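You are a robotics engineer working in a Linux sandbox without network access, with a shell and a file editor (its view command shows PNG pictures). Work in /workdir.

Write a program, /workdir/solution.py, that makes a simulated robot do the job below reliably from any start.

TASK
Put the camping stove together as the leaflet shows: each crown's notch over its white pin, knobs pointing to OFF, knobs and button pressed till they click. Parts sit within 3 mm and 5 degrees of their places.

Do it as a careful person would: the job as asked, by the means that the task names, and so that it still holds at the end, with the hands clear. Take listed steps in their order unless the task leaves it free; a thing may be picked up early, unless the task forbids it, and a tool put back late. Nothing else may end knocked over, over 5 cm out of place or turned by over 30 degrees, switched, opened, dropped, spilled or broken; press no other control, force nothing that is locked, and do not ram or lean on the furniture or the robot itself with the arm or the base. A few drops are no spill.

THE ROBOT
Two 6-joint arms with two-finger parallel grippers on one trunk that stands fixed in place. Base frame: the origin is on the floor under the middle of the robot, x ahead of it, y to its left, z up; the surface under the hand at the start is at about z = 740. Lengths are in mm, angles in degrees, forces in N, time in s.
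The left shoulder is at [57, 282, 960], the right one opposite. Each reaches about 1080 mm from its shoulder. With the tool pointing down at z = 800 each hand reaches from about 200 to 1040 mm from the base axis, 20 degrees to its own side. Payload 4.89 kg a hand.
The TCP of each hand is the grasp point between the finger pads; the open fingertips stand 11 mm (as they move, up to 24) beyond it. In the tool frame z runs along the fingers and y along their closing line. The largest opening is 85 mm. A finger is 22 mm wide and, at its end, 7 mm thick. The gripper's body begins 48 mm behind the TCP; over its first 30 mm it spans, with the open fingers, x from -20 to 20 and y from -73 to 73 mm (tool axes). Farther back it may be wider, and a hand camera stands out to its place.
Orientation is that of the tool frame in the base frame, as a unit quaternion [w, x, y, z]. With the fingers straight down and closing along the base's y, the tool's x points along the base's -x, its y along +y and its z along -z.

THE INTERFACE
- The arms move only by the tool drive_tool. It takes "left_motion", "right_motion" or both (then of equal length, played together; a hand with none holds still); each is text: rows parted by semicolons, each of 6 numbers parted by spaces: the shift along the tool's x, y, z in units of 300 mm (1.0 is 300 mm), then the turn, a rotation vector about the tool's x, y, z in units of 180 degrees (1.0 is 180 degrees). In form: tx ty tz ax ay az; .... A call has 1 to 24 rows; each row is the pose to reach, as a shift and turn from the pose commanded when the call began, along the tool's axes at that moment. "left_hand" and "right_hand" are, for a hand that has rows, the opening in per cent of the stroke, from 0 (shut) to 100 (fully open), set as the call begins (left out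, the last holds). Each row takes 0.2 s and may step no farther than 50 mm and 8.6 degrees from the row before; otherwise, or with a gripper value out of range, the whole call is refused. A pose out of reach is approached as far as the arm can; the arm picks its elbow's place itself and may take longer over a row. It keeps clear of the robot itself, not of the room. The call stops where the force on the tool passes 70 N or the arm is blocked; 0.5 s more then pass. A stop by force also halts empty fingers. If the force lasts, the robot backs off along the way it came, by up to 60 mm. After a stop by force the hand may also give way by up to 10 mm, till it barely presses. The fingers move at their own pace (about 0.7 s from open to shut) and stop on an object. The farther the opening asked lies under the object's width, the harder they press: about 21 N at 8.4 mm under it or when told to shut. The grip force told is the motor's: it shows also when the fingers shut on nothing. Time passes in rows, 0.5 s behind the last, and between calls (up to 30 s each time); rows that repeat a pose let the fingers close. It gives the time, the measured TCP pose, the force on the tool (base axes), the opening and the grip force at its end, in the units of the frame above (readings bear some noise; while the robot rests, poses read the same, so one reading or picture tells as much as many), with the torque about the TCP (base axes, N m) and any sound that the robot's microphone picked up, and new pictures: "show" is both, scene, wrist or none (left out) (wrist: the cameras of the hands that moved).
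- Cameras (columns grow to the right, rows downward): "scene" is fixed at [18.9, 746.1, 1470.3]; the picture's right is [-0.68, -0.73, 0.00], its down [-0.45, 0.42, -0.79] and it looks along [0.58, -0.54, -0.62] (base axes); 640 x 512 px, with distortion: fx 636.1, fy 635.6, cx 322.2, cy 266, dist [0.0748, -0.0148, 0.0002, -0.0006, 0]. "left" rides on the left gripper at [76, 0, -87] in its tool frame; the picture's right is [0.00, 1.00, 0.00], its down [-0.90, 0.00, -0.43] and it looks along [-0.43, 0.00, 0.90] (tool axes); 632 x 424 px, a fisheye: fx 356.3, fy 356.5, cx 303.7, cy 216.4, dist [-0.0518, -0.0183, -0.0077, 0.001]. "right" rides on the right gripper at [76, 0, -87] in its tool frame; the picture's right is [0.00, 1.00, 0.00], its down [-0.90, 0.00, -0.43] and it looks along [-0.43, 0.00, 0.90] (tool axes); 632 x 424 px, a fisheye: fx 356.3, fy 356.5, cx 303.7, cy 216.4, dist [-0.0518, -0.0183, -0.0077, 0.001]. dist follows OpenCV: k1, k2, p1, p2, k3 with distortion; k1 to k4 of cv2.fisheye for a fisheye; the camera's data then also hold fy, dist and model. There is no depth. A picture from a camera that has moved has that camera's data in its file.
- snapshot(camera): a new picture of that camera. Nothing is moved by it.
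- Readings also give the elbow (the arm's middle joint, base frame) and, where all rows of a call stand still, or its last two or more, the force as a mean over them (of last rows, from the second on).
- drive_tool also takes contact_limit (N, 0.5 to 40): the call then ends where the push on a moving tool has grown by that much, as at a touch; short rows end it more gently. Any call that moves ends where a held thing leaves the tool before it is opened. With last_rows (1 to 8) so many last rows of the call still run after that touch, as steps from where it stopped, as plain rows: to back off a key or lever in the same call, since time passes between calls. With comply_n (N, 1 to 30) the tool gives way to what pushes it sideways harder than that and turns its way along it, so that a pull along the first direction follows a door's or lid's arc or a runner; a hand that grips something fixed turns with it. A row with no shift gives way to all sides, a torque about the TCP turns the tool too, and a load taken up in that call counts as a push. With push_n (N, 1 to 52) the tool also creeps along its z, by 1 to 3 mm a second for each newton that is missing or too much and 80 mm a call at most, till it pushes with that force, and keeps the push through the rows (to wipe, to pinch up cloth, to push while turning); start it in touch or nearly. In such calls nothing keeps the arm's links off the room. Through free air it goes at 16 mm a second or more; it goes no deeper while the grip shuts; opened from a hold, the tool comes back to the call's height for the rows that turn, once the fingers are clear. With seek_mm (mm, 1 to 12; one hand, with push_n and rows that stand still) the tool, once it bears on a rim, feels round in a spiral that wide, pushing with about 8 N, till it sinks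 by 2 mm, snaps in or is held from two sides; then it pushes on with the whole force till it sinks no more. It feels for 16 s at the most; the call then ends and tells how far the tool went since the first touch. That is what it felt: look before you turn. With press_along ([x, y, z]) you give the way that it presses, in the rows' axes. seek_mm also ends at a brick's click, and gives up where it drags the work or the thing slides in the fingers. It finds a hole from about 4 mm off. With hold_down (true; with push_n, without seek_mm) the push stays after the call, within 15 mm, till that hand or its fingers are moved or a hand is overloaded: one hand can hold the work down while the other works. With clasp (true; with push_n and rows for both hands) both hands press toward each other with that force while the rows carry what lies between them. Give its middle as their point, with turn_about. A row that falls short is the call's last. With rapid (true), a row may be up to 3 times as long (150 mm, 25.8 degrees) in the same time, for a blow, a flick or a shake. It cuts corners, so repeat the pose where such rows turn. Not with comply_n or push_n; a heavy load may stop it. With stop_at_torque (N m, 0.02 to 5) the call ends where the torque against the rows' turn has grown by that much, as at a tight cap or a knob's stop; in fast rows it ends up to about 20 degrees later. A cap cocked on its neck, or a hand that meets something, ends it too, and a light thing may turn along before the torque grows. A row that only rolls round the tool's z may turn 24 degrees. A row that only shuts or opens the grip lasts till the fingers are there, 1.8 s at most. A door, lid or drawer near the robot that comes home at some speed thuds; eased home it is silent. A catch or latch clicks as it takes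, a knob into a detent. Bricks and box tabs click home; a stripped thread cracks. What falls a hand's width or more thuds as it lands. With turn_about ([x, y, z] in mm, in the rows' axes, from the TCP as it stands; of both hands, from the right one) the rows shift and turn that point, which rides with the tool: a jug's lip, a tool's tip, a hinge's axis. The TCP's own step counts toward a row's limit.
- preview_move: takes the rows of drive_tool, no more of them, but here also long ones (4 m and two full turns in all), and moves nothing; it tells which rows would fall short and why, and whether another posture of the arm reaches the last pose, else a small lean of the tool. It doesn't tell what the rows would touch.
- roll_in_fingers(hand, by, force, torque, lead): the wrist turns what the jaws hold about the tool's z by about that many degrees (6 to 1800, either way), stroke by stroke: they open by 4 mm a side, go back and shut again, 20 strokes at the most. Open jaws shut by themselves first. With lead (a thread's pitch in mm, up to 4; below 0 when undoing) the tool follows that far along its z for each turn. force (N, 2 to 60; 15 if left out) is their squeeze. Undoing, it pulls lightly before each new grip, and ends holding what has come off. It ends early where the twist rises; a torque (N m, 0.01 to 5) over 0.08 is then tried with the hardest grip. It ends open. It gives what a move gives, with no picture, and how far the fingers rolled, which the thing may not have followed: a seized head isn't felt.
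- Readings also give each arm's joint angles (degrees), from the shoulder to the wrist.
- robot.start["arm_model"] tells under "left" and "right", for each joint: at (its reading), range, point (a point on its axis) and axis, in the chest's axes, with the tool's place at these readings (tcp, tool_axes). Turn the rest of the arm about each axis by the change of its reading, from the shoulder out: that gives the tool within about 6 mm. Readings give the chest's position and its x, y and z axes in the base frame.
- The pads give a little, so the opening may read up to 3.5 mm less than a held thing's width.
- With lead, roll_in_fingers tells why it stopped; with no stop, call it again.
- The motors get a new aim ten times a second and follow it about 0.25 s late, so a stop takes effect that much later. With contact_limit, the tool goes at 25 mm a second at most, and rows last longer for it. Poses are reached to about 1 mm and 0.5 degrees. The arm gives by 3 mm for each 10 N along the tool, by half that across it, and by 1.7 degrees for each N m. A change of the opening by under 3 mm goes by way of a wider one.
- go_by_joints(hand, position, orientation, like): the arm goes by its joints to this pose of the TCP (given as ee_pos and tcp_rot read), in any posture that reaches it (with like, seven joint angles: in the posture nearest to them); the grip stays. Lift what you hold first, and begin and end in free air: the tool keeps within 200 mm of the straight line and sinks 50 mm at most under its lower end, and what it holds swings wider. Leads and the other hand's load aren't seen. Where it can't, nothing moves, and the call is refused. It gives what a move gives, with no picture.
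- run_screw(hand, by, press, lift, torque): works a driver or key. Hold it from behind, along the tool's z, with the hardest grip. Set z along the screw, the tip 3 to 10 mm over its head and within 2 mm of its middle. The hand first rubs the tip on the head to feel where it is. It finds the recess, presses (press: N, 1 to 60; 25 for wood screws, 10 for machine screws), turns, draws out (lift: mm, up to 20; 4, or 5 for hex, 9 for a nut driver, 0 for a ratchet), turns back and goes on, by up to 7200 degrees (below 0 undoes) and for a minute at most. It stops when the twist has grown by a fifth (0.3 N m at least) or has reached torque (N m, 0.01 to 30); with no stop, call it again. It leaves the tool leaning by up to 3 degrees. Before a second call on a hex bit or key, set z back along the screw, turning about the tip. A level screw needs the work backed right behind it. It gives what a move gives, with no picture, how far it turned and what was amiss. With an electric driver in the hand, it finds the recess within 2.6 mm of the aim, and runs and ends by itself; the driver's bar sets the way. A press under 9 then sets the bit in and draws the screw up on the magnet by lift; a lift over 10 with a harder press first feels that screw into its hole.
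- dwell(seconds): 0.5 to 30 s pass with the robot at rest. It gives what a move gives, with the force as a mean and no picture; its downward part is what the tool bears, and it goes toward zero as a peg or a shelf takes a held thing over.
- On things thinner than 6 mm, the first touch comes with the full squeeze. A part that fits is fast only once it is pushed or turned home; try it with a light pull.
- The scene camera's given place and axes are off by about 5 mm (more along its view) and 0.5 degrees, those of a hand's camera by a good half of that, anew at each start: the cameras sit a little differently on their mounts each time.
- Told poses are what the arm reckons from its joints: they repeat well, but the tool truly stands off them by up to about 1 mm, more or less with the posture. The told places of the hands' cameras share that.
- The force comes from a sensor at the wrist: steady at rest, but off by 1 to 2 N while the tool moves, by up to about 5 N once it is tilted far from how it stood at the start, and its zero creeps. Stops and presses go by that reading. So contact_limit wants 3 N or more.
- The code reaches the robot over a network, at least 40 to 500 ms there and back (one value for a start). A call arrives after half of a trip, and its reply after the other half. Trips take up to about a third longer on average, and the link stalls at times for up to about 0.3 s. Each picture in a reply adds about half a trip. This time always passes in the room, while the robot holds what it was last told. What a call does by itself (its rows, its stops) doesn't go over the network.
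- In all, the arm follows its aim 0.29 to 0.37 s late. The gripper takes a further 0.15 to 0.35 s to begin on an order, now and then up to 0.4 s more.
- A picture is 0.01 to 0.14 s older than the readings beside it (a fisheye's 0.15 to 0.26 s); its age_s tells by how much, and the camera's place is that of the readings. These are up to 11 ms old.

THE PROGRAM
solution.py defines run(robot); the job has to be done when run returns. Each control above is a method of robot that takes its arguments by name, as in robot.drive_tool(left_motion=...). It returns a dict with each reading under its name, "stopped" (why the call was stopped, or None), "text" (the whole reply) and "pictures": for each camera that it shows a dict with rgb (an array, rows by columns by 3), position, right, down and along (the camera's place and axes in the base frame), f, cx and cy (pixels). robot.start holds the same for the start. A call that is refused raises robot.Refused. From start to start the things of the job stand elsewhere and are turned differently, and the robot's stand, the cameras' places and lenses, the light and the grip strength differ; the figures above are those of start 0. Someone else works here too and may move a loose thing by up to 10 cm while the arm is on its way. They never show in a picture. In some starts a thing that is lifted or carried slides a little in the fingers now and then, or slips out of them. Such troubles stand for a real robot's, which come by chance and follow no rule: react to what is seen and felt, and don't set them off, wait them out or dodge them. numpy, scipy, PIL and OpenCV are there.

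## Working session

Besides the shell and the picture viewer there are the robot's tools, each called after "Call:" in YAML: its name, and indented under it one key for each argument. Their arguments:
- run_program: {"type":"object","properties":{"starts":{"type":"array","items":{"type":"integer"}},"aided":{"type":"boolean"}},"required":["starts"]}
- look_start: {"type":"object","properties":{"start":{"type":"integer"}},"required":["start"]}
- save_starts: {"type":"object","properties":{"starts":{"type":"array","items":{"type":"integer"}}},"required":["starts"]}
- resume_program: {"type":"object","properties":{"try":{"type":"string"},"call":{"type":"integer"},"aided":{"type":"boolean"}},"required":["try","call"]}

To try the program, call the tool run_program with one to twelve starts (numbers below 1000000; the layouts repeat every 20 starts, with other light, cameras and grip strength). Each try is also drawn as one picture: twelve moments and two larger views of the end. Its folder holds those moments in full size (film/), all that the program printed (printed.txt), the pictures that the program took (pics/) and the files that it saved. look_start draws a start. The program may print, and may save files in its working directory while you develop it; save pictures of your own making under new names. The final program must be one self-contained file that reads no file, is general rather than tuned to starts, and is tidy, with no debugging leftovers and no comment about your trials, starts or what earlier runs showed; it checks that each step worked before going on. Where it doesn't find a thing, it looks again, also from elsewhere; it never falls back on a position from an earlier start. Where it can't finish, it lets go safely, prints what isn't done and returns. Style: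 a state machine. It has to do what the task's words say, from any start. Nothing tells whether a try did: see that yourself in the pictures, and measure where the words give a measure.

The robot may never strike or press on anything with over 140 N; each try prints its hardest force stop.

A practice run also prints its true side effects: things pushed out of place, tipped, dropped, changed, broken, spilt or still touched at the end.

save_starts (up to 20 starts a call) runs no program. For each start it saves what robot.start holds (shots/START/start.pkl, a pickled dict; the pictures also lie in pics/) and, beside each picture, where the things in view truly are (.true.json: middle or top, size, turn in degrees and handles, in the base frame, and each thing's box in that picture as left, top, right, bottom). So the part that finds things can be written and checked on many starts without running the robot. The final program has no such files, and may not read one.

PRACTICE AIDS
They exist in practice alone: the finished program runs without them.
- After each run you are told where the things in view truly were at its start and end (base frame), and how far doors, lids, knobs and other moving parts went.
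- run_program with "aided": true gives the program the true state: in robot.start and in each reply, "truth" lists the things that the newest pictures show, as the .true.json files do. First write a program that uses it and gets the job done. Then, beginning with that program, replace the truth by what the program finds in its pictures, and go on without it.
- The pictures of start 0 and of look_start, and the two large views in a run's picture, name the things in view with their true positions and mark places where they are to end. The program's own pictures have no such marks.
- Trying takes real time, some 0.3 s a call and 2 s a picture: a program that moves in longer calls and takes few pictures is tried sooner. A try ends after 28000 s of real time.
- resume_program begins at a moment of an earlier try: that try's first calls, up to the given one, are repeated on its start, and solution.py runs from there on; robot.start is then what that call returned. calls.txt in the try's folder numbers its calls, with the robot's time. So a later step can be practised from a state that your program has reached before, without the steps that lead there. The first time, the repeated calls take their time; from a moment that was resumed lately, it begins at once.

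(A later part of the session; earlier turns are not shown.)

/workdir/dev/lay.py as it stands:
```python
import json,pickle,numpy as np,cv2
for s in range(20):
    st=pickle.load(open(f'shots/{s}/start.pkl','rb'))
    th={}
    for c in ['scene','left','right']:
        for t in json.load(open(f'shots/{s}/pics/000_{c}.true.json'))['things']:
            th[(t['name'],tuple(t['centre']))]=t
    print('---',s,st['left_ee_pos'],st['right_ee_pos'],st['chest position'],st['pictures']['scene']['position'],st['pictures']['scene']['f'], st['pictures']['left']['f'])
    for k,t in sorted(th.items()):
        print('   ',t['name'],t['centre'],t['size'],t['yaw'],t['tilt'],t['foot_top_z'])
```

View /workdir/dev/sc0.png

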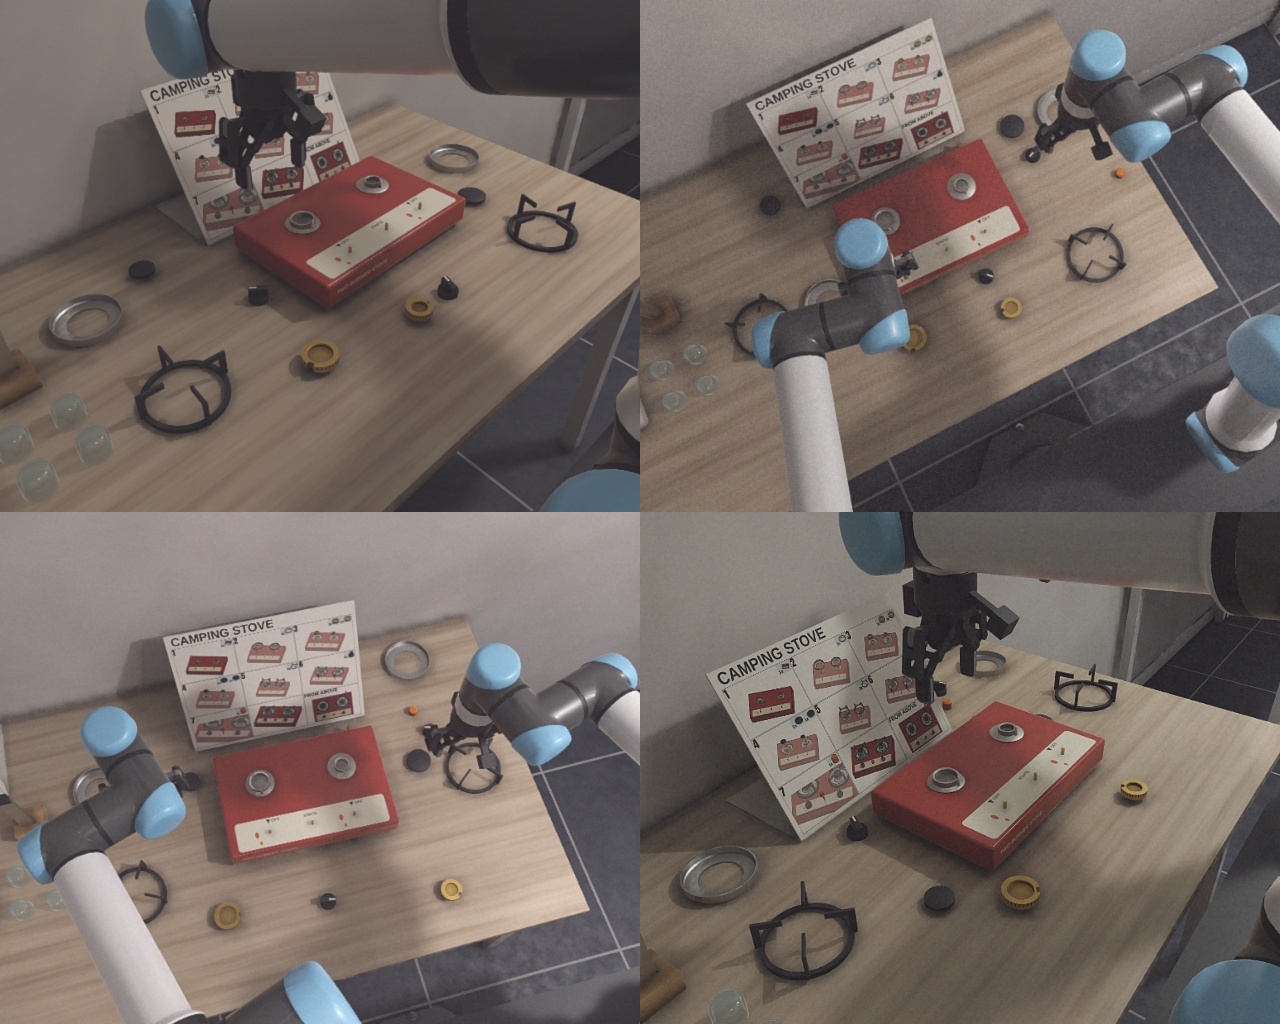

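```bash
cd /workdir; python3 dev/lay.py | grep -v -E "dome|lamp" | sed -n '140,400p' | awk '{$1=$1};1' | sed -E 's/\.0//g; s/\[[0-9]+, [0-9]+, [0-9]+\] (-?[0-9]+) 0 \[740, [0-9]+\]/\1/' | tr '\n' ';' | sed 's/---/\n---/g'
```

```text
large burner crown [532, 242, 750] 170;pan support [683, 573, 765] 16;pan support [730, -266, 765] -124;small burner cover [947, 393, 747] -98;small burner crown [562, 146, 750] -128;stove knob [546, -62, 753] 160;stove knob [778, 382, 753] -96;
--- 11 [616.5, 393.9, 1041.4] [554.4, -81.1, 1028.8] [0, 0, 960] [ 115.1 -970.3 2209.4] 697.9 356.3;camping stove [644, 100, 782] 10;drip dish [807, -264, 748] -172;drip dish [931, 579, 748] 9;igniter button [546, -108, 749] 93;large burner cover [707, -139, 747] 98;large burner crown [703, 406, 750] 23;pan support [518, 508, 765] 9;pan support [615, -308, 765] -166;small burner cover [880, 422, 747] 70;small burner crown [796, -157, 750] -69;stove knob [815, 315, 753] 27;stove knob [933, -162, 753] 157;
--- 12 [625.5, 502.8, 1045.2] [559.4, -38.1, 1083.3] [0, 0, 960] [ 227.1 171.1 1894.6] 475 356.3;camping stove [686, 165, 782] -91;drip dish [727, 616, 748] 91;drip dish [745, -184, 748] 106;igniter button [580, -257, 749] -76;large burner cover [619, -147, 747] -40;large burner crown [450, 382, 750] 10;pan support [408, -140, 765] -75;pan support [437, 590, 765] 38;post block [758, 795, 758] -90;small burner cover [658, 468, 747] 55;small burner crown [434, 64, 750] -84;stove knob [840, 464, 753] -106;stove knob [942, -140, 753] 172;
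--- 13 [528, 188.7, 1105.9] [634.7, -435.8, 1072.4] [0, 0.2, 960] [ 140.3 1041.2 1795.8] 697.9 356.3;camping stove [678, -20, 782] -90;drip dish [769, 287, 748] 6;drip dish [932, -429, 748] 69;igniter button [713, -350, 749] -145;large burner cover [609, -281, 747] -138;large burner crown [408, 23, 750] 48;pan support [493, 361, 765] -105;pan support [550, -429, 765] 149;small burner cover [660, 272, 747] 170;small burner crown [444, -243, 750] -99;stove knob [507, 141, 753] 98;stove knob [733, -256, 753] 131;
--- 14 [614.2, 494.4, 1030.9] [552.4, -95.2, 1105.1] [0, -0.2, 959.9] [-132.9 779.6 1560.3] 697.9 356.3;camping stove [535, 140, 782] 173;drip dish [762, 456, 748] 93;drip dish [826, -275, 748] -3;igniter button [713, -110, 749] -55;large burner cover [587, -107, 747] 145;large burner crown [519, 385, 750] -38;pan support [559, 584, 765] -171;pan support [624, -271, 765] -68;post block [708, 745, 758] -90;small burner cover [653, 428, 747] 106;small burner crown [414, -118, 750] 19;stove knob [370, 360, 753] -69;stove knob [790, -116, 753] 36;
--- 15 [521.8, 204.2, 1096] [514.3, -223.7, 1111.2] [0, -0, 959.9] [ -72.5 668.2 1439.5] 689.5 356.3;camping stove [680, 13, 782] -92;drip dish [889, -403, 748] 99;drip dish [902, 355, 748] -29;igniter button [864, -299, 749] -112;large burner cover [667, -232, 747] 108;large burner crown [596, 255, 750] 94;pan support [528, -366, 765] 116;pan support [556, 445, 765] -55;small burner cover [692, 400, 747] 91;small burner crown [423, -150, 750] -48;stove knob [708, 277, 753] 53;stove knob [804, -253, 753] -55;
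--- 16 [509.3, 350.5, 1086.2] [548.3, -119, 1079.4] [0.1, -0.1, 959.9] [ 190.6 -660.5 1437.4] 592.2 356.3;camping stove [635, 150, 782] -90;drip dish [655, -212, 748] -93;drip dish [761, 619, 748] -42;igniter button [801, -232, 749] 155;large burner cover [343, 26, 747] 65;large burner crown [418, 160, 750] 160;pan support [391, -242, 765] -143;pan support [541, 604, 765] -85;small burner cover [801, 458, 747] 172;small burner crown [591, -108, 750] -52;stove knob [519, 387, 753] -115;stove knob [685, -95, 753] 144;
--- 17 [637, 396.7, 1084.7] [559, -45.8, 1057.1] [0.2, 0.1, 960] [ 226.3 10.4 2241.9] 697.9 356.3;camping stove [576, 113, 782] 98;drip dish [779, -286, 748] -113;drip dish [970, 536, 748] 155;igniter button [620, -130, 749] 91;large burner cover [798, -163, 747] 104;large burner crown [468, 384, 750] -116;pan support [592, -275, 765] 90;pan support [653, 554, 765] 97;small burner cover [601, 416, 747] 150;small burner crown [813, 25, 750] 156;stove knob [807, 397, 753] -130;stove knob [930, -163, 753] -17;
--- 18 [543.6, 305.3, 1089.5] [531.5, -178.2, 1080.6] [-0, -0.1, 960] [ 298.2 172.9 1927.3] 549.2 356.3;camping stove [567, -5, 782] 2;drip dish [792, -423, 748] 127;drip dish [793, 490, 748] -114;igniter button [939, -243, 749] 15;large burner cover [778, -212, 747] 55;large burner crown [700, 196, 750] -70;pan support [392, 369, 765] -95;pan support [611, -392, 765] 71;small burner cover [887, 354, 747] 150;small burner crown [541, -202, 750] -142;stove knob [616, -241, 753] 120;stove knob [762, 295, 753] 37;
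--- 19 [527.9, 398.7, 1019.9] [591.7, -94.2, 1025.6] [-0, 0.1, 959.9] [ 430.2 187.8 1883. ] 535.4 356.3;camping stove [728, 130, 782] -90;drip dish [723, 569, 748] -90;drip dish [801, -195, 748] -111;igniter button [834, -95, 749] 175;large burner cover [532, 74, 747] -123;large burner crown [775, 447, 750] 17;pan support [553, 523, 765] 146;pan support [592, -252, 765] 11;small burner cover [772, 368, 747] 177;small burner crown [491, -52, 750] 152;stove knob [838, 371, 753] 143;stove knob [1016, -141, 753] 111;
```

View /workdir/dev/sc4.png

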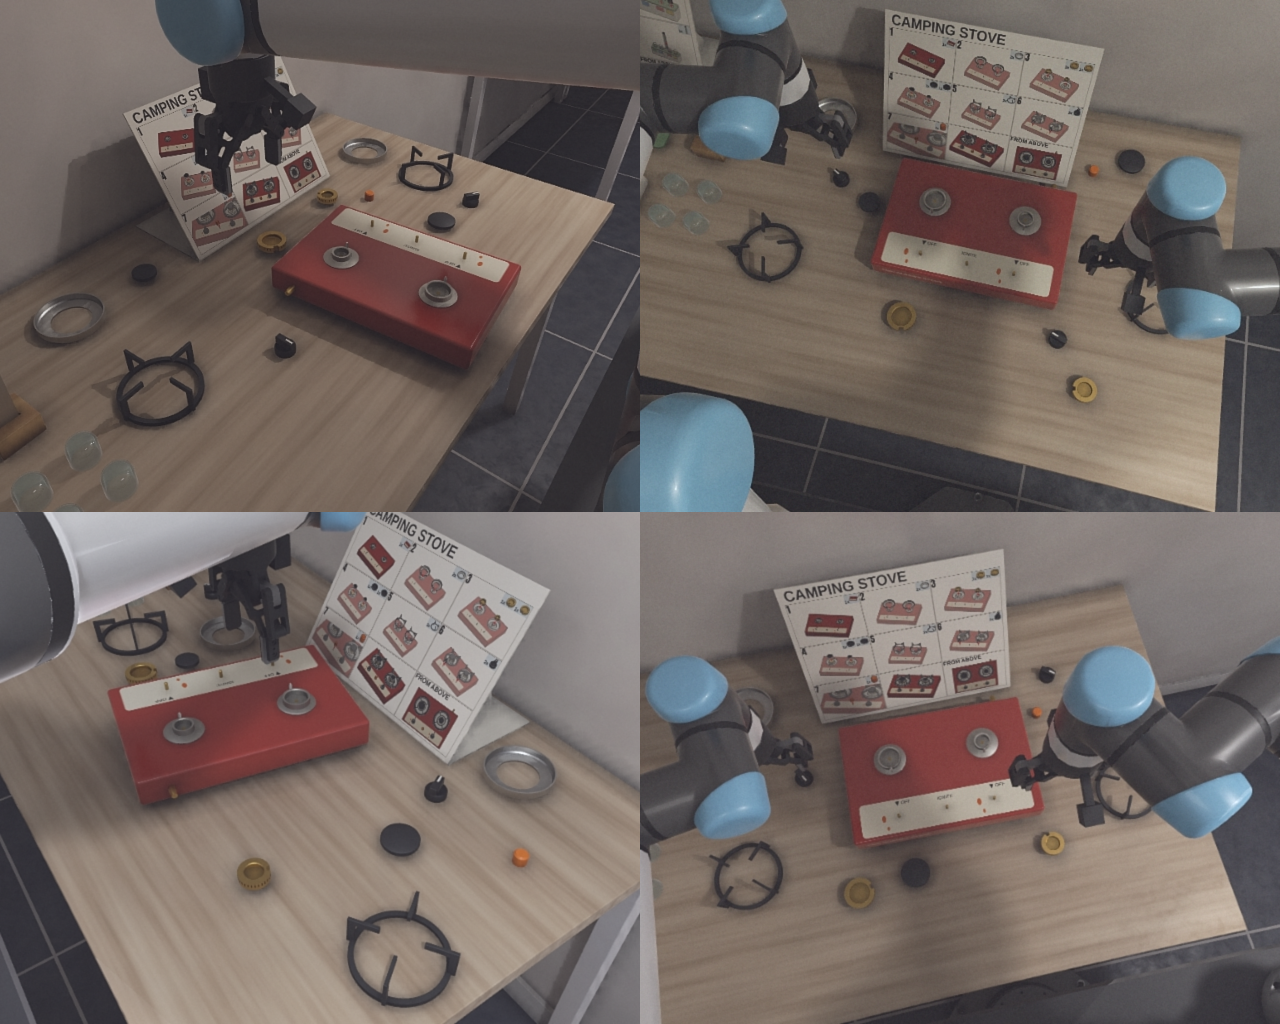

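View /workdir/dev/sc8.png

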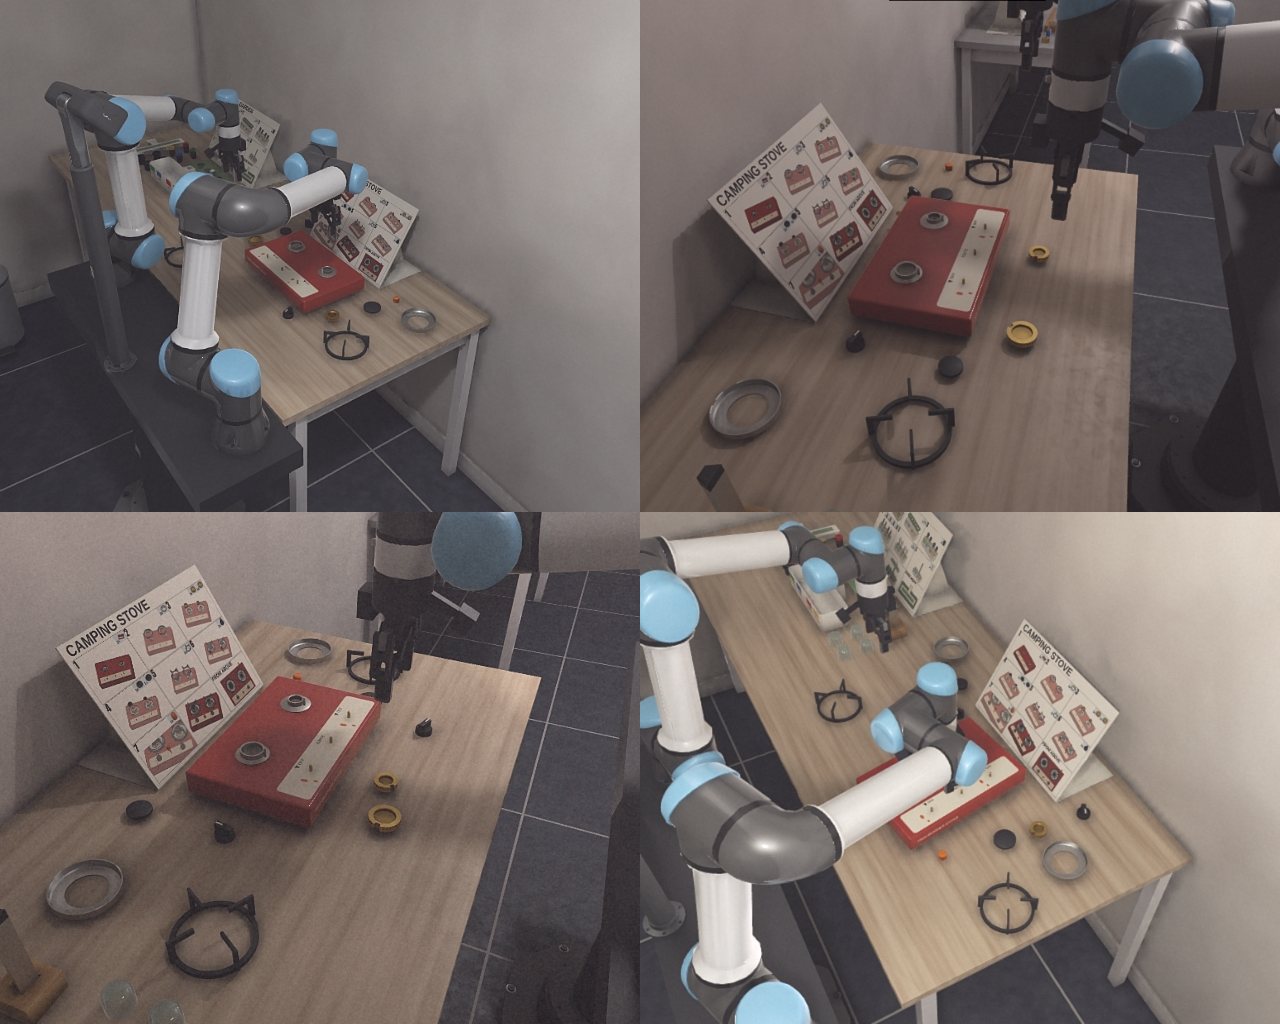

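```bash
cd /workdir; cat > dev/base.py <<'E'
import numpy as np, cv2, json, pickle
from scipy.spatial.transform import Rotation as Rot

def quat_R(q):
    return Rot.from_quat([q[1], q[2], q[3], q[0]]).as_matrix()
def R_quat(R):
    q = Rot.from_matrix(R).as_quat()
    return [float(q[3]), float(q[0]), float(q[1]), float(q[2])]
DOWN = np.diag([-1.0, 1.0, -1.0])
def Rz(a): return Rot.from_euler('z', a, degrees=True).as_matrix()
def Ry(a): return Rot.from_euler('y', a, degrees=True).as_matrix()
def Rx(a): return Rot.from_euler('x', a, degrees=True).as_matrix()
def down(yaw=0.0, pitch=0.0):
    """pitch>0: fingers point ahead"""
    return Rz(yaw) @ Ry(-pitch) @ DOWN
CAM_P = np.array([76.0, 0, -87.0])

class Arm:
    def __init__(s, robot, side):
        s.r, s.side = robot, side
        s.last = robot.start
        s.p = np.array(robot.start[side + '_ee_pos'], float)
        s.R = quat_R(robot.start[side + '_tcp_rot'])
    def read(s, rep):
        s.last = rep
        s.mp = np.array(rep[s.side + '_ee_pos'], float)
        s.mR = quat_R(rep[s.side + '_tcp_rot'])
        s.F = np.array(rep[s.side + '_ft_force'], float)
        s.open = rep[s.side + '_opening']
    def go(s, p, R=None, step=45.0, hand=None, hold=0, **kw):
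        p = np.array(p, float); R = s.R if R is None else R
        while True:
            d = s.R.T @ (p - s.p); rv = Rot.from_matrix(s.R.T @ R).as_rotvec(degrees=True)
            n = max(1, int(np.ceil(max(np.linalg.norm(d) / step, np.linalg.norm(rv) / 8.2))))
            m = min(n, 24 - hold)
            rows = [np.r_[d * i / n / 300, rv * i / n / 180] for i in range(1, m + 1)]
            if m == n: rows += [rows[-1]] * hold
            a = {s.side + '_motion': ';'.join(' '.join('%.6f' % v for v in r) for r in rows)}
            if hand is not None: a[s.side + '_hand'] = hand
            k = dict(kw)
            if m < n: k.pop('show', None)
            rep = s.r.drive_tool(**a, **k)
            s.read(rep)
            s.p = s.p + s.R @ (d * m / n); s.R = s.R @ Rot.from_rotvec(rv * m / n, degrees=True).as_matrix()
            if rep['stopped']:
                print('STOP', rep['stopped']); s.p, s.R = s.mp, s.mR
                return rep
            if m == n: return rep
    def look(s, target, dist, yaw=0, pitch=-25.5, name=None):
        R = down(yaw, pitch)
        along = R @ np.array([-0.431, 0, 0.902])
        p = np.array(target, float) - along * dist - R @ CAM_P
        rep = s.go(p, R, hold=2, show='wrist')
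        print(name, np.round(p, 1), s.mp, rep['stopped'])
        return rep['pictures'][s.side]
E
cat > dev/ex1.py <<'E'
def run(robot):
    L, Rr = Arm(robot, 'left'), Arm(robot, 'right')
    print(robot.start['truth'])
    Rr.go([500,-450,1100])
    L.go([550,72,1100])
    # leaflet
    c = np.array([860-20,72,873.])
    rep=L.look(c, 300, 0, 25, 'leaf')
    print(L.last['text'])
    print(L.last.keys())
    n=np.array([-0.8,0,0.6]); up=np.array([0.6,0,0.8])
    for v in (95,0,-90):
        for u in (130,0,-130):
            L.look(c+up*v+np.array([0,u,0]), 175, 0, 20 if v>-50 else 10, 'leaf')
E
cat dev/base.py dev/ex1.py > solution.py
```

```text
(no output)
```

Call:
run_program:
  starts: [3]
  aided: true

```text
start 3: the program ran to its end; ended at 26 s after 12 calls; force stops 0; side effects: none; picture: runs/003_start3/film.png
truly, at the start (base frame, mm): camping stove middle [595.0, -20.0, 782.0], turned -90.0 degrees; drip dish middle [806.0, 409.0, 748.0], turned 86.0 degrees; pan support middle [605.0, 421.0, 765.0], turned -178.0 degrees; large burner crown middle [403.0, 181.0, 750.0], turned -56.0 degrees; large burner cover middle [629.0, -260.0, 747.0], turned 88.0 degrees; drip dish middle [879.0, -421.0, 748.0], turned 75.0 degrees; pan support middle [611.0, -427.0, 765.0], turned 146.0 degrees; small burner crown middle [371.0, -151.0, 750.0], turned 115.0 degrees; small burner cover middle [498.0, 257.0, 747.0], turned 90.0 degrees; stove knob middle [704.0, 213.0, 753.0], turned -116.0 degrees; stove knob middle [888.0, -255.0, 753.0], turned 108.0 degrees; igniter button middle [833.0, -211.0, 749.0], turned 117.0 degrees; stove leaflet middle [860.0, 72.0, 873.0], turned -90.0 degrees
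truly, at the end (base frame, mm): camping stove middle [595.0, -20.0, 782.0], turned -90.0 degrees; drip dish middle [806.0, 409.0, 748.0], turned 86.0 degrees; pan support middle [605.0, 421.0, 765.0], turned -178.0 degrees; large burner crown middle [403.0, 181.0, 750.0], turned -56.0 degrees; large burner cover middle [629.0, -260.0, 747.0], turned 88.0 degrees; drip dish middle [879.0, -421.0, 748.0], turned 75.0 degrees; pan support middle [611.0, -427.0, 765.0], turned 146.0 degrees; small burner crown middle [371.0, -151.0, 750.0], turned 115.0 degrees; small burner cover middle [498.0, 257.0, 747.0], turned 90.0 degrees; stove knob middle [704.0, 213.0, 753.0], turned -116.0 degrees; stove knob middle [888.0, -255.0, 753.0], turned 108.0 degrees; igniter button middle [833.0, -211.0, 749.0], turned 117.0 degrees; stove leaflet middle [860.0, 72.0, 873.0], turned -90.0 degrees
all burner cover', 'centre': [498.0, 257.0, 747.0], 'size': [46.0, 46.0, 14.0], 'yaw': 90.0, 'tilt': 0, 'foot_top_z': [740.0, 754.0]}, {'name': 'stove knob', 'centre': [704.0, 213.0, 753.0], 'size': [33.0, 34.0, 27.0], 'yaw': -116.0, 'tilt': 0, 'foot_top_z': [740.0, 767.0]}, {'name': 'stove knob', 'centre': [888.0, -255.0, 753.0], 'size': [33.0, 34.0, 27.0], 'yaw': 108.0, 'tilt': 0, 'foot_top_z': [740.0, 767.0]}, {'name': 'igniter button', 'centre': [833.0, -211.0, 749.0], 'size': [21.0, 21.0, 18.0], 'yaw': 117.0, 'tilt': 0, 'foot_top_z': [740.0, 758.0]}, {'name': 'stove leaflet', 'centre': [860.0, 72.0, 873.0], 'size': [420.0, 193.0, 265.0], 'yaw': -90.0, 'tilt': 0, 'foot_top_z': [740.0, 1005.0]}]
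leaf [ 714.1   72.  1016.9] [ 714.    71.7 1016.3] None
clock: 5.5
left_ee_pos: [714.0, 71.7, 1016.3]
left_tcp_rot: [0.217, 0.001, 0.976, 0.001]
left_ft_force: [-1.1, 1.8, 0.5]
left_mean force: [-0.12, 1.3, 0.6]
left_moment: [-0.24, -0.12, -0.11]
left_opening: 85.1
left_grip_force: 0.1
left_joint angles: [20.5, 25.6, 0.0, 86.5, 135.7, 98.6, 18.6]
left_elbow: [230.0, 349.1, 1343.1]
right_ee_pos: [500.1, -450.2, 1100.2]
right_tcp_rot: [0.001, 0.0, 1.0, 0.0]
right_ft_force: [0.4, 0.4, -0.1]
right_mean force: [0.1, 0.22, 0.0]
right_moment: [-0.06, 0.07, 0.0]
right_opening: 85.1
right_grip_force: 0.0
right_joint angles: [-21.6, -9.5, 0.0, 104.9, 95.5, 90.0, -21.6]
right_elbow: [-2.8, -388.0, 1378.9]
left joints allow a turn about the tool's z of: [190.0, -150.0]
chest position: [-0.1, -0.0, 959.8]
chest axes: [[1.0, 0.0, 0.0], [0.0, 1.0, 0.0], [0.0, 0.0, 1.0]]
dict_keys(['stopped', 'text', 'clock', 'left_ee_pos', 'left_tcp_rot', 'left_ft_force', 'left_mean force', 'left_moment', 'left_opening', 'left_grip_force', 'left_joint angles', 'left_elbow', 'right_ee_pos', 'right_tcp_rot', 'right_ft_force', 'right_mean force', 'right_moment', 'right_opening', 'right_grip_force', 'right_joint angles', 'right_elbow', "left joints allow a turn about the tool's z of", 'chest position', 'chest axes', 'truth', 'pictures'])
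leaf [ 873.3  202.  1015.8] [ 873.3  202.1 1015.2] None
leaf [ 873.3   72.  1015.8] [ 872.9   71.1 1015.3] None
leaf [ 873.3  -58.  1015.8] [ 872.9  -58.5 1015.6] None
leaf [816.3 202.  939.8] [816.  201.7 939.7] None
leaf [816.3  72.  939.8] [815.8  71.8 939.7] None
leaf [816.3 -58.  939.8] [815.5 -58.4 939. ] None
leaf [774.3 202.  870.9] [773.8 201.7 870.9] None
leaf [774.3  72.  870.9] [773.9  71.6 870.5] None
leaf [774.3 -58.  870.9] [773.8 -58.6 870.3] None
```

```bash
cd /workdir; ls runs/003_start3 runs/003_start3/pics; cat runs/003_start3/calls.txt | cut -c1-200
```

```text
runs/003_start3:
calls.txt
film
film.png
pics
printed.txt
solution.py

runs/003_start3/pics:
000_left.json
000_left.png
000_right.json
000_right.png
000_scene.json
000_scene.png
003_left.json
003_left.png
005_left.json
005_left.png
006_left.json
006_left.png
007_left.json
007_left.png
009_left.json
009_left.png
010_left.json
010_left.png
011_left.json
011_left.png
013_left.json
013_left.png
014_left.json
014_left.png
015_left.json
015_left.png
1 1.8 s drive_tool
2 3.3 s drive_tool
3 5.5 s drive_tool
4 7.9 s drive_tool
5 10.0 s drive_tool
6 12.0 s drive_tool
7 14.8 s drive_tool
8 16.7 s drive_tool
9 18.7 s drive_tool
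10 21.4 s drive_tool
11 23.4 s drive_tool
12 25.4 s drive_tool
```

```bash
cd /workdir; cat > dev/mont.py <<'E'
import sys,cv2,numpy as np
# usage: mont.py out cols scale rot180 files...
out,cols,sc,rot=sys.argv[1],int(sys.argv[2]),float(sys.argv[3]),int(sys.argv[4])
ims=[]
for f in sys.argv[5:]:
    im=cv2.imread(f)
    if rot: im=im[::-1,::-1].copy()
    im=cv2.resize(im,None,fx=sc,fy=sc,interpolation=cv2.INTER_CUBIC if sc>1 else cv2.INTER_AREA)
    cv2.putText(im,f.split('/')[-1][:-4],(4,14),0,0.5,(0,255,0),1)
    ims.append(im)
h=max(i.shape[0] for i in ims);w=max(i.shape[1] for i in ims)
ims=[cv2.copyMakeBorder(i,0,h-i.shape[0],0,w-i.shape[1],0) for i in ims]
while len(ims)%cols: ims.append(ims[0]*0)
cv2.imwrite(out,np.vstack([np.hstack(ims[i:i+cols]) for i in range(0,len(ims),cols)]))
E
P=runs/003_start3/pics; python3 dev/mont.py dev/m.png 1 2 1 $P/003_left.png;  python3 dev/mont.py dev/m2.png 3 1 1 $P/00[5679]_left.png $P/01*_left.png
```

```text
(no output)
```

View /workdir/dev/m.png

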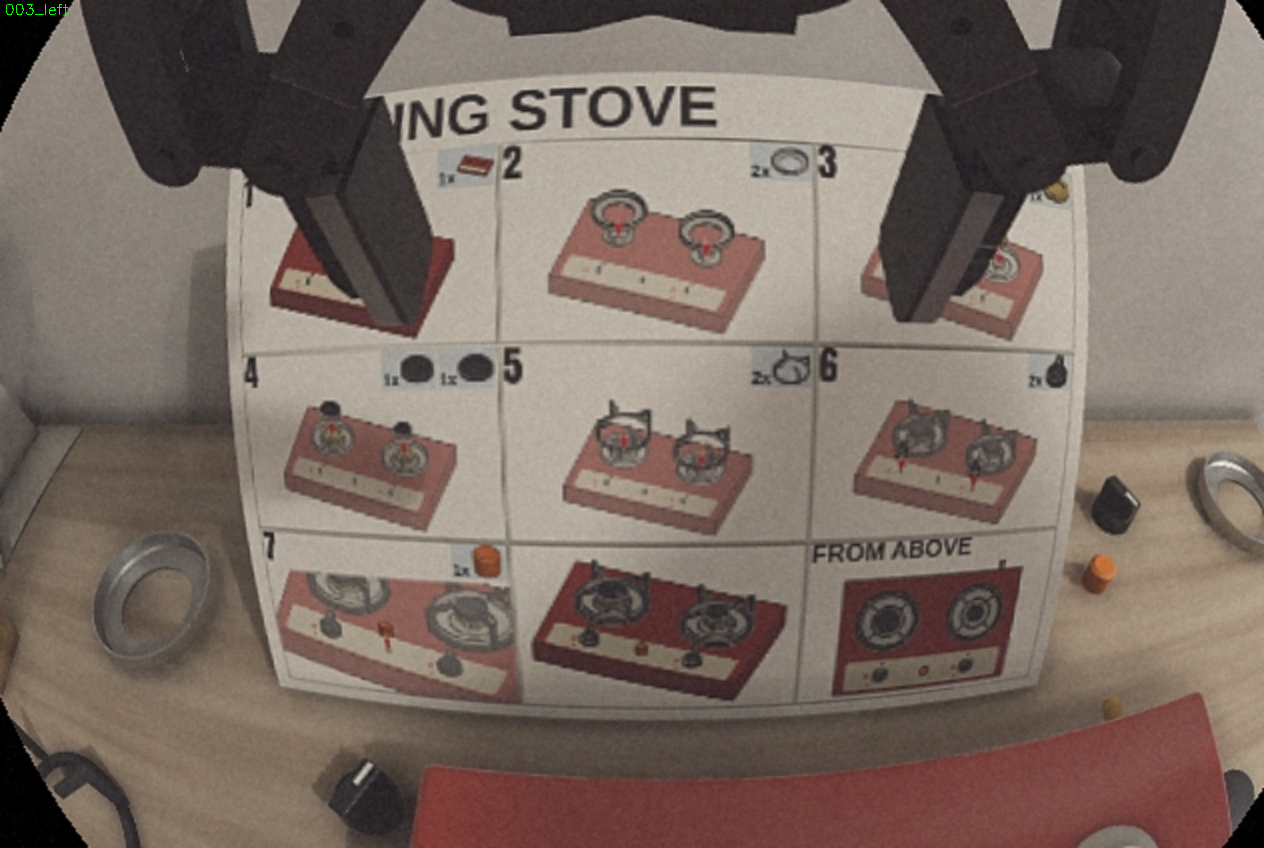

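View /workdir/dev/m2.png

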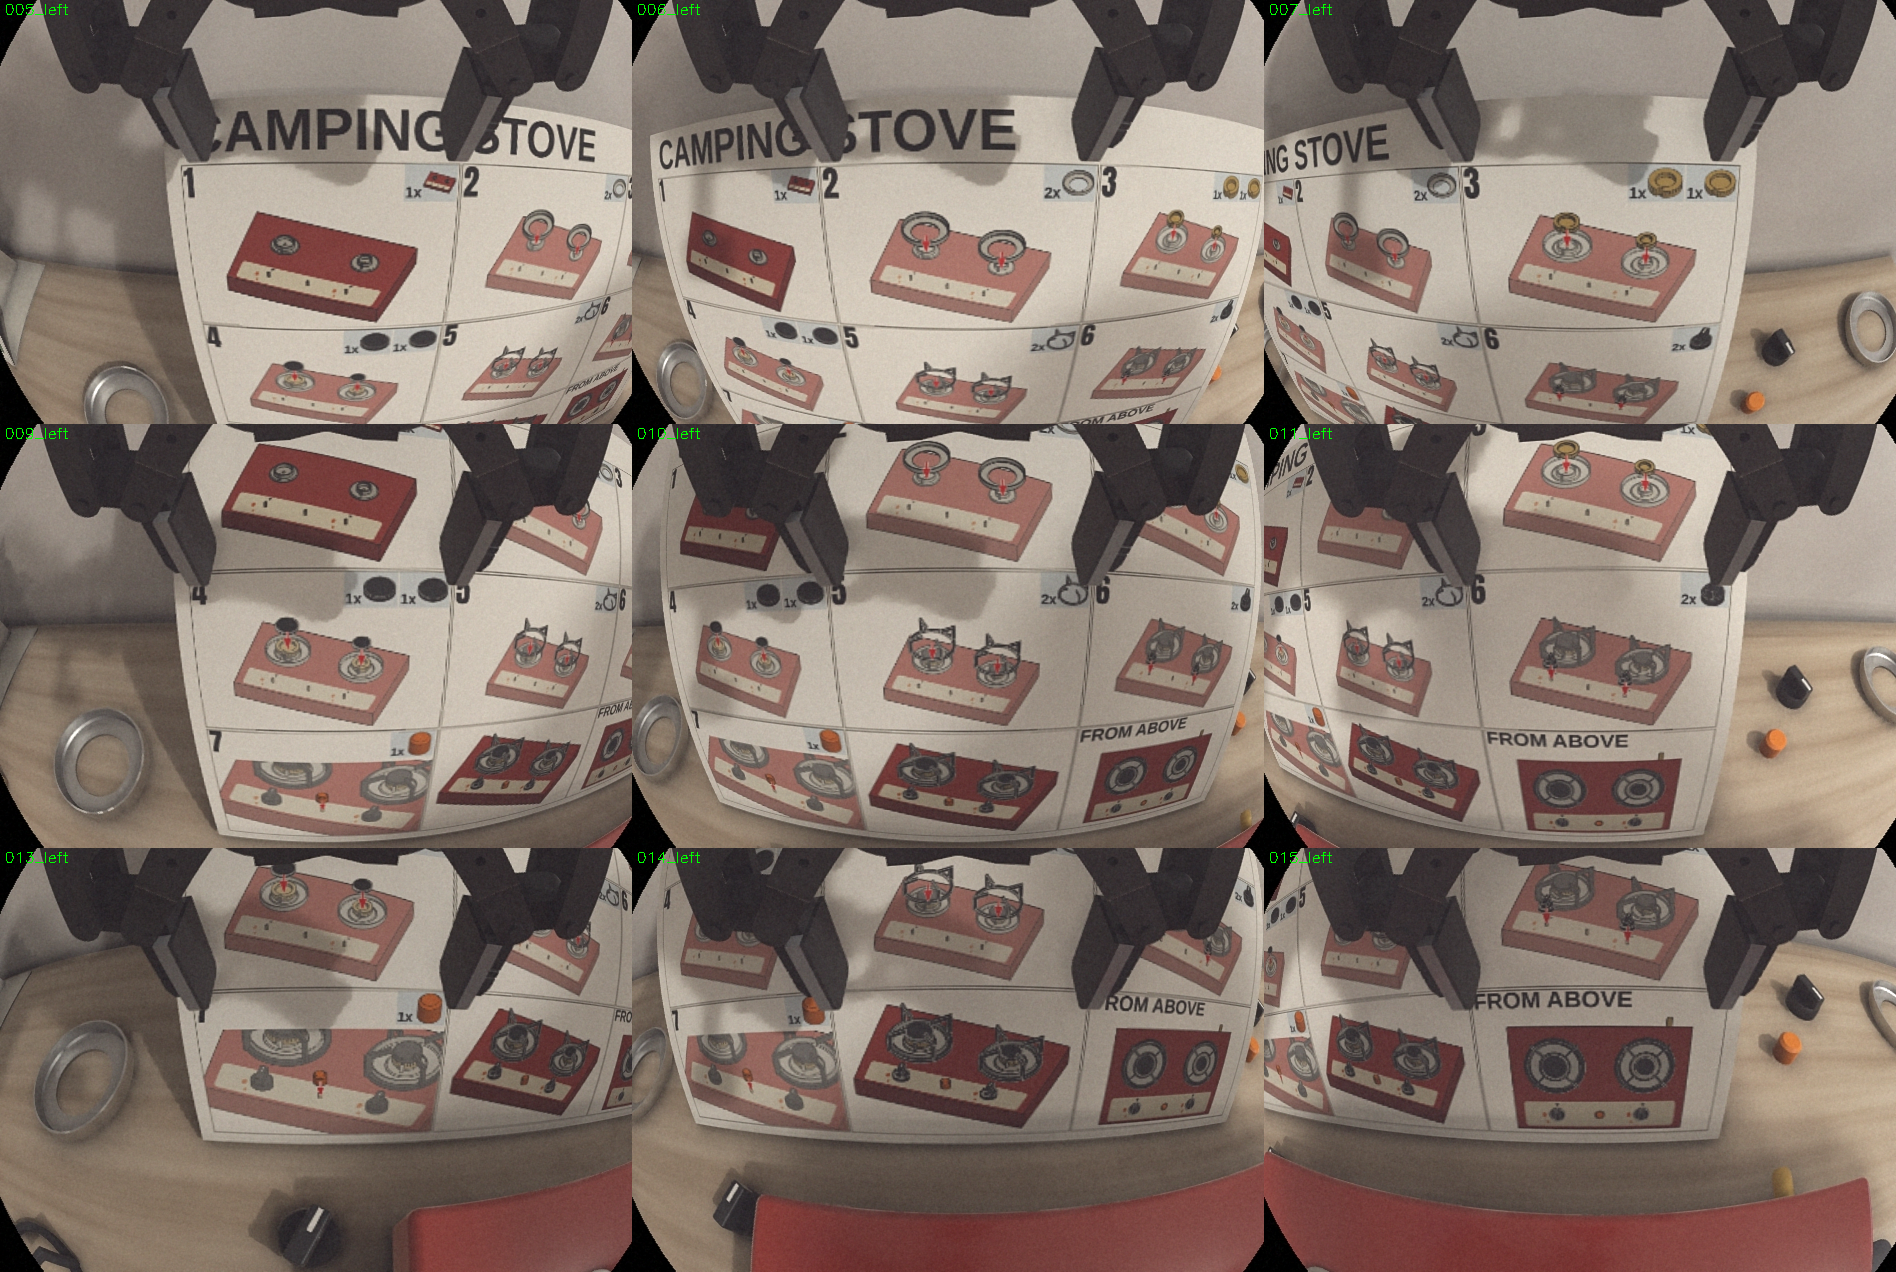

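```bash
cd /workdir; python3 - <<'E'
import cv2,numpy as np
a=cv2.imread('runs/003_start3/pics/015_left.png')[::-1,::-1][130:300,210:460]
b=cv2.imread('runs/003_start3/pics/014_left.png')[::-1,::-1][130:300,210:460]
cv2.imwrite('dev/m.png',cv2.resize(np.hstack([a,b]),None,fx=3.5,fy=3.5,interpolation=cv2.INTER_CUBIC))
E
cat > dev/ex2.py <<'E'
def run(robot):
    L, Rr = Arm(robot, 'left'), Arm(robot, 'right')
    Rr.go([500,-500,1100])
    L.go([550,72,1100])
    L.look([595,-20,800], 330, 0, -25.5, 'stove')
    for y in (75,-115):
        L.look([635,y,810], 150, 0, -25.5, 'burner')
        L.look([635,y,810], 140, 0, 15, 'burner')
    for y in (60,-20,-100):
        L.look([505,y,810], 140, 0, -25.5, 'stem')
        L.look([505,y,810], 135, 0, 15, 'stem')
    L.go([500,200,1000],down())
    for n,c,d in [('crown',[403,181,755],140),('cover',[498,257,750],140),('knob',[704,213,760],150),('supp',[605,421,765],200),('dish',[806,409,750],170)]:
        L.go([c[0],c[1],950],down())
        L.look(c, d, 0, -25.5, n)
        L.look(c, d+15, 0, 22, n)
        L.go([c[0],c[1],950],down())
E
cat dev/base.py dev/ex2.py > solution.py
```

```text
(no output)
```

View /workdir/dev/m.png

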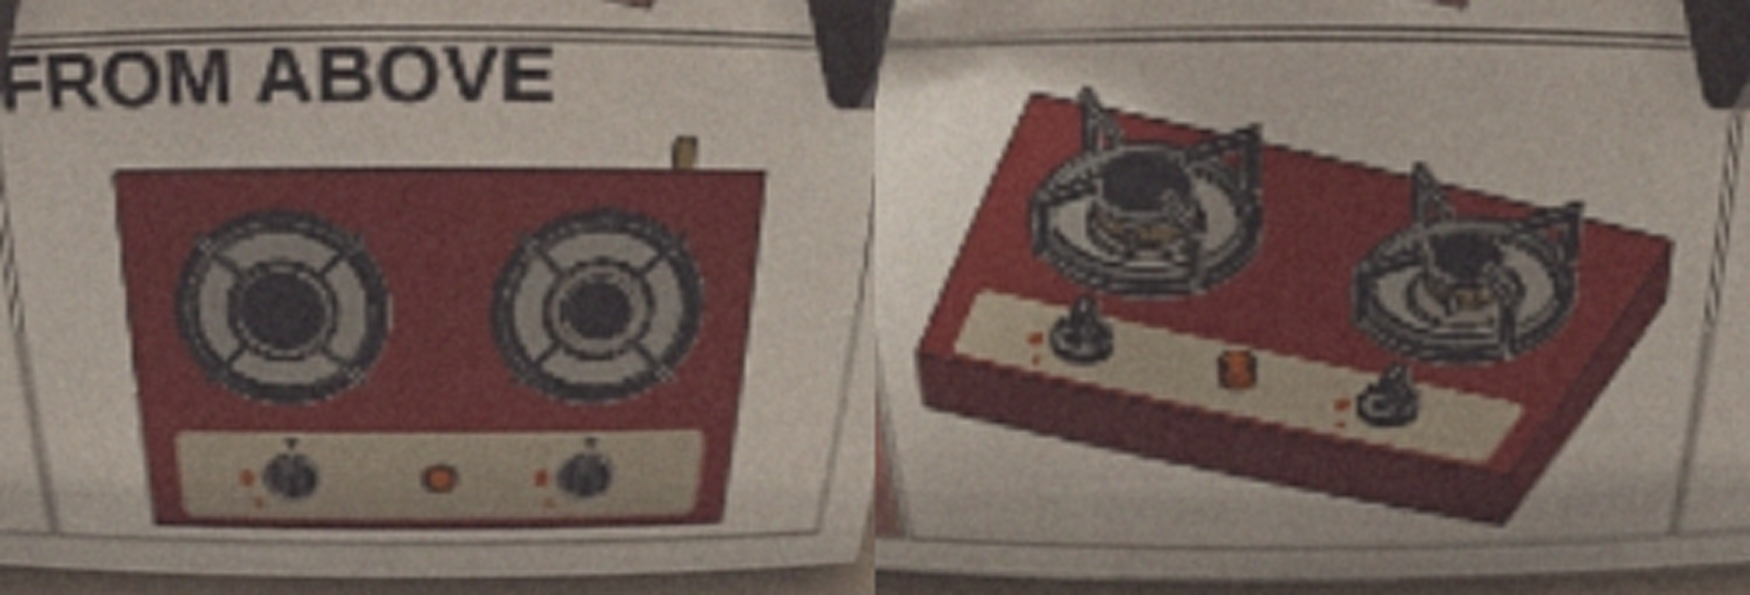

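Call:
run_program:
  starts: [3]
  aided: true

```text
start 3: the program ran to its end; ended at 72 s after 34 calls; force stops 0; side effects: none; picture: runs/004_start3/film.png
truly, at the start (base frame, mm): camping stove middle [595.0, -20.0, 782.0], turned -90.0 degrees; drip dish middle [806.0, 409.0, 748.0], turned 86.0 degrees; pan support middle [605.0, 421.0, 765.0], turned -178.0 degrees; large burner crown middle [403.0, 181.0, 750.0], turned -56.0 degrees; large burner cover middle [629.0, -260.0, 747.0], turned 88.0 degrees; drip dish middle [879.0, -421.0, 748.0], turned 75.0 degrees; pan support middle [611.0, -427.0, 765.0], turned 146.0 degrees; small burner crown middle [371.0, -151.0, 750.0], turned 115.0 degrees; small burner cover middle [498.0, 257.0, 747.0], turned 90.0 degrees; stove knob middle [704.0, 213.0, 753.0], turned -116.0 degrees; stove knob middle [888.0, -255.0, 753.0], turned 108.0 degrees; igniter button middle [833.0, -211.0, 749.0], turned 117.0 degrees; stove leaflet middle [860.0, 72.0, 873.0], turned -90.0 degrees
truly, at the end (base frame, mm): camping stove middle [587.0, -19.0, 782.0], turned -88.0 degrees; drip dish middle [806.0, 409.0, 748.0], turned 86.0 degrees; pan support middle [605.0, 421.0, 765.0], turned -178.0 degrees; large burner crown middle [403.0, 181.0, 750.0], turned -56.0 degrees; large burner cover middle [629.0, -260.0, 747.0], turned 88.0 degrees; drip dish middle [879.0, -421.0, 748.0], turned 75.0 degrees; pan support middle [611.0, -427.0, 765.0], turned 146.0 degrees; small burner crown middle [371.0, -151.0, 750.0], turned 115.0 degrees; small burner cover middle [498.0, 257.0, 747.0], turned 90.0 degrees; stove knob middle [704.0, 213.0, 753.0], turned -116.0 degrees; stove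 knob middle [888.0, -255.0, 753.0], turned 108.0 degrees; igniter button middle [833.0, -211.0, 749.0], turned 117.0 degrees; lamp post middle [708.0, 595.0, 831.0], turned -90.0 degrees; post block middle [708.0, 595.0, 758.0], turned -90.0 degrees; sprouting dome middle [593.0, 560.0, 758.0], turned 90.0 degrees; sprouting dome middle [593.0, 635.0, 758.0], turned 90.0 degrees
stove [ 625.9  -20.  1018.7] [ 626.   -20.4 1018.5] None
burner [666.   75.  848.7] [666.1  74.8 848.6] None
burner [640.  75. 852.] [639.5  75.  851.9] None
burner [ 666.  -115.   848.7] [ 665.4 -114.9  848.3] None
burner [ 640. -115.  852.] [ 639.1 -115.5  852.3] None
stem [536.   60.  838.7] [535.6  59.5 838.7] None
stem [513.2  60.  848.2] [512.5  60.  848.3] None
stem [536.  -20.  838.7] [535.4 -19.9 839. ] None
stem [513.2 -20.  848.2] [512.2 -20.2 848.8] None
stem [ 536.  -100.   838.7] [535.3 -99.5 838.7] None
stem [ 513.2 -100.   848.2] [512.6 -99.7 848.6] None
crown [434.  181.  783.7] [433.6 181.  783.6] None
crown [391.7 181.  807.4] [391.1 181.2 808.1] None
cover [529.  257.  778.7] [528.2 256.9 778.1] None
cover [486.7 257.  802.4] [485.9 256.8 802.4] None
knob [735.  213.  798.7] [734.6 212.8 798.3] None
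knob [685.4 213.  819.2] [684.9 213.  819.1] None
supp [636.  421.  853.7] [635.6 420.8 853.3] None
supp [549.5 421.  857.9] [549.4 421.5 857.9] None
dish [837.  409.  808.7] [836.9 408.5 808.5] None
dish [772.6 409.  822.7] [772.5 408.7 822.5] None
```

```bash
cd /workdir; P=runs/004_start3/pics; F=($(ls $P/*_left.png | tail -n +2)); echo ${#F[@]}; python3 dev/mont.py dev/m.png 1 2 1 ${F[0]}; python3 dev/mont.py dev/m2.png 2 1.4 1 ${F[@]:1:4};  python3 dev/mont.py dev/m3.png 2 1.2 1 ${F[@]:5:6}; python3 dev/mont.py dev/m4.png 2 1.2 1 ${F[@]:11:6}; python3 dev/mont.py dev/m5.png 2 1.4 1 ${F[@]:17:4}
```

```text
21
```

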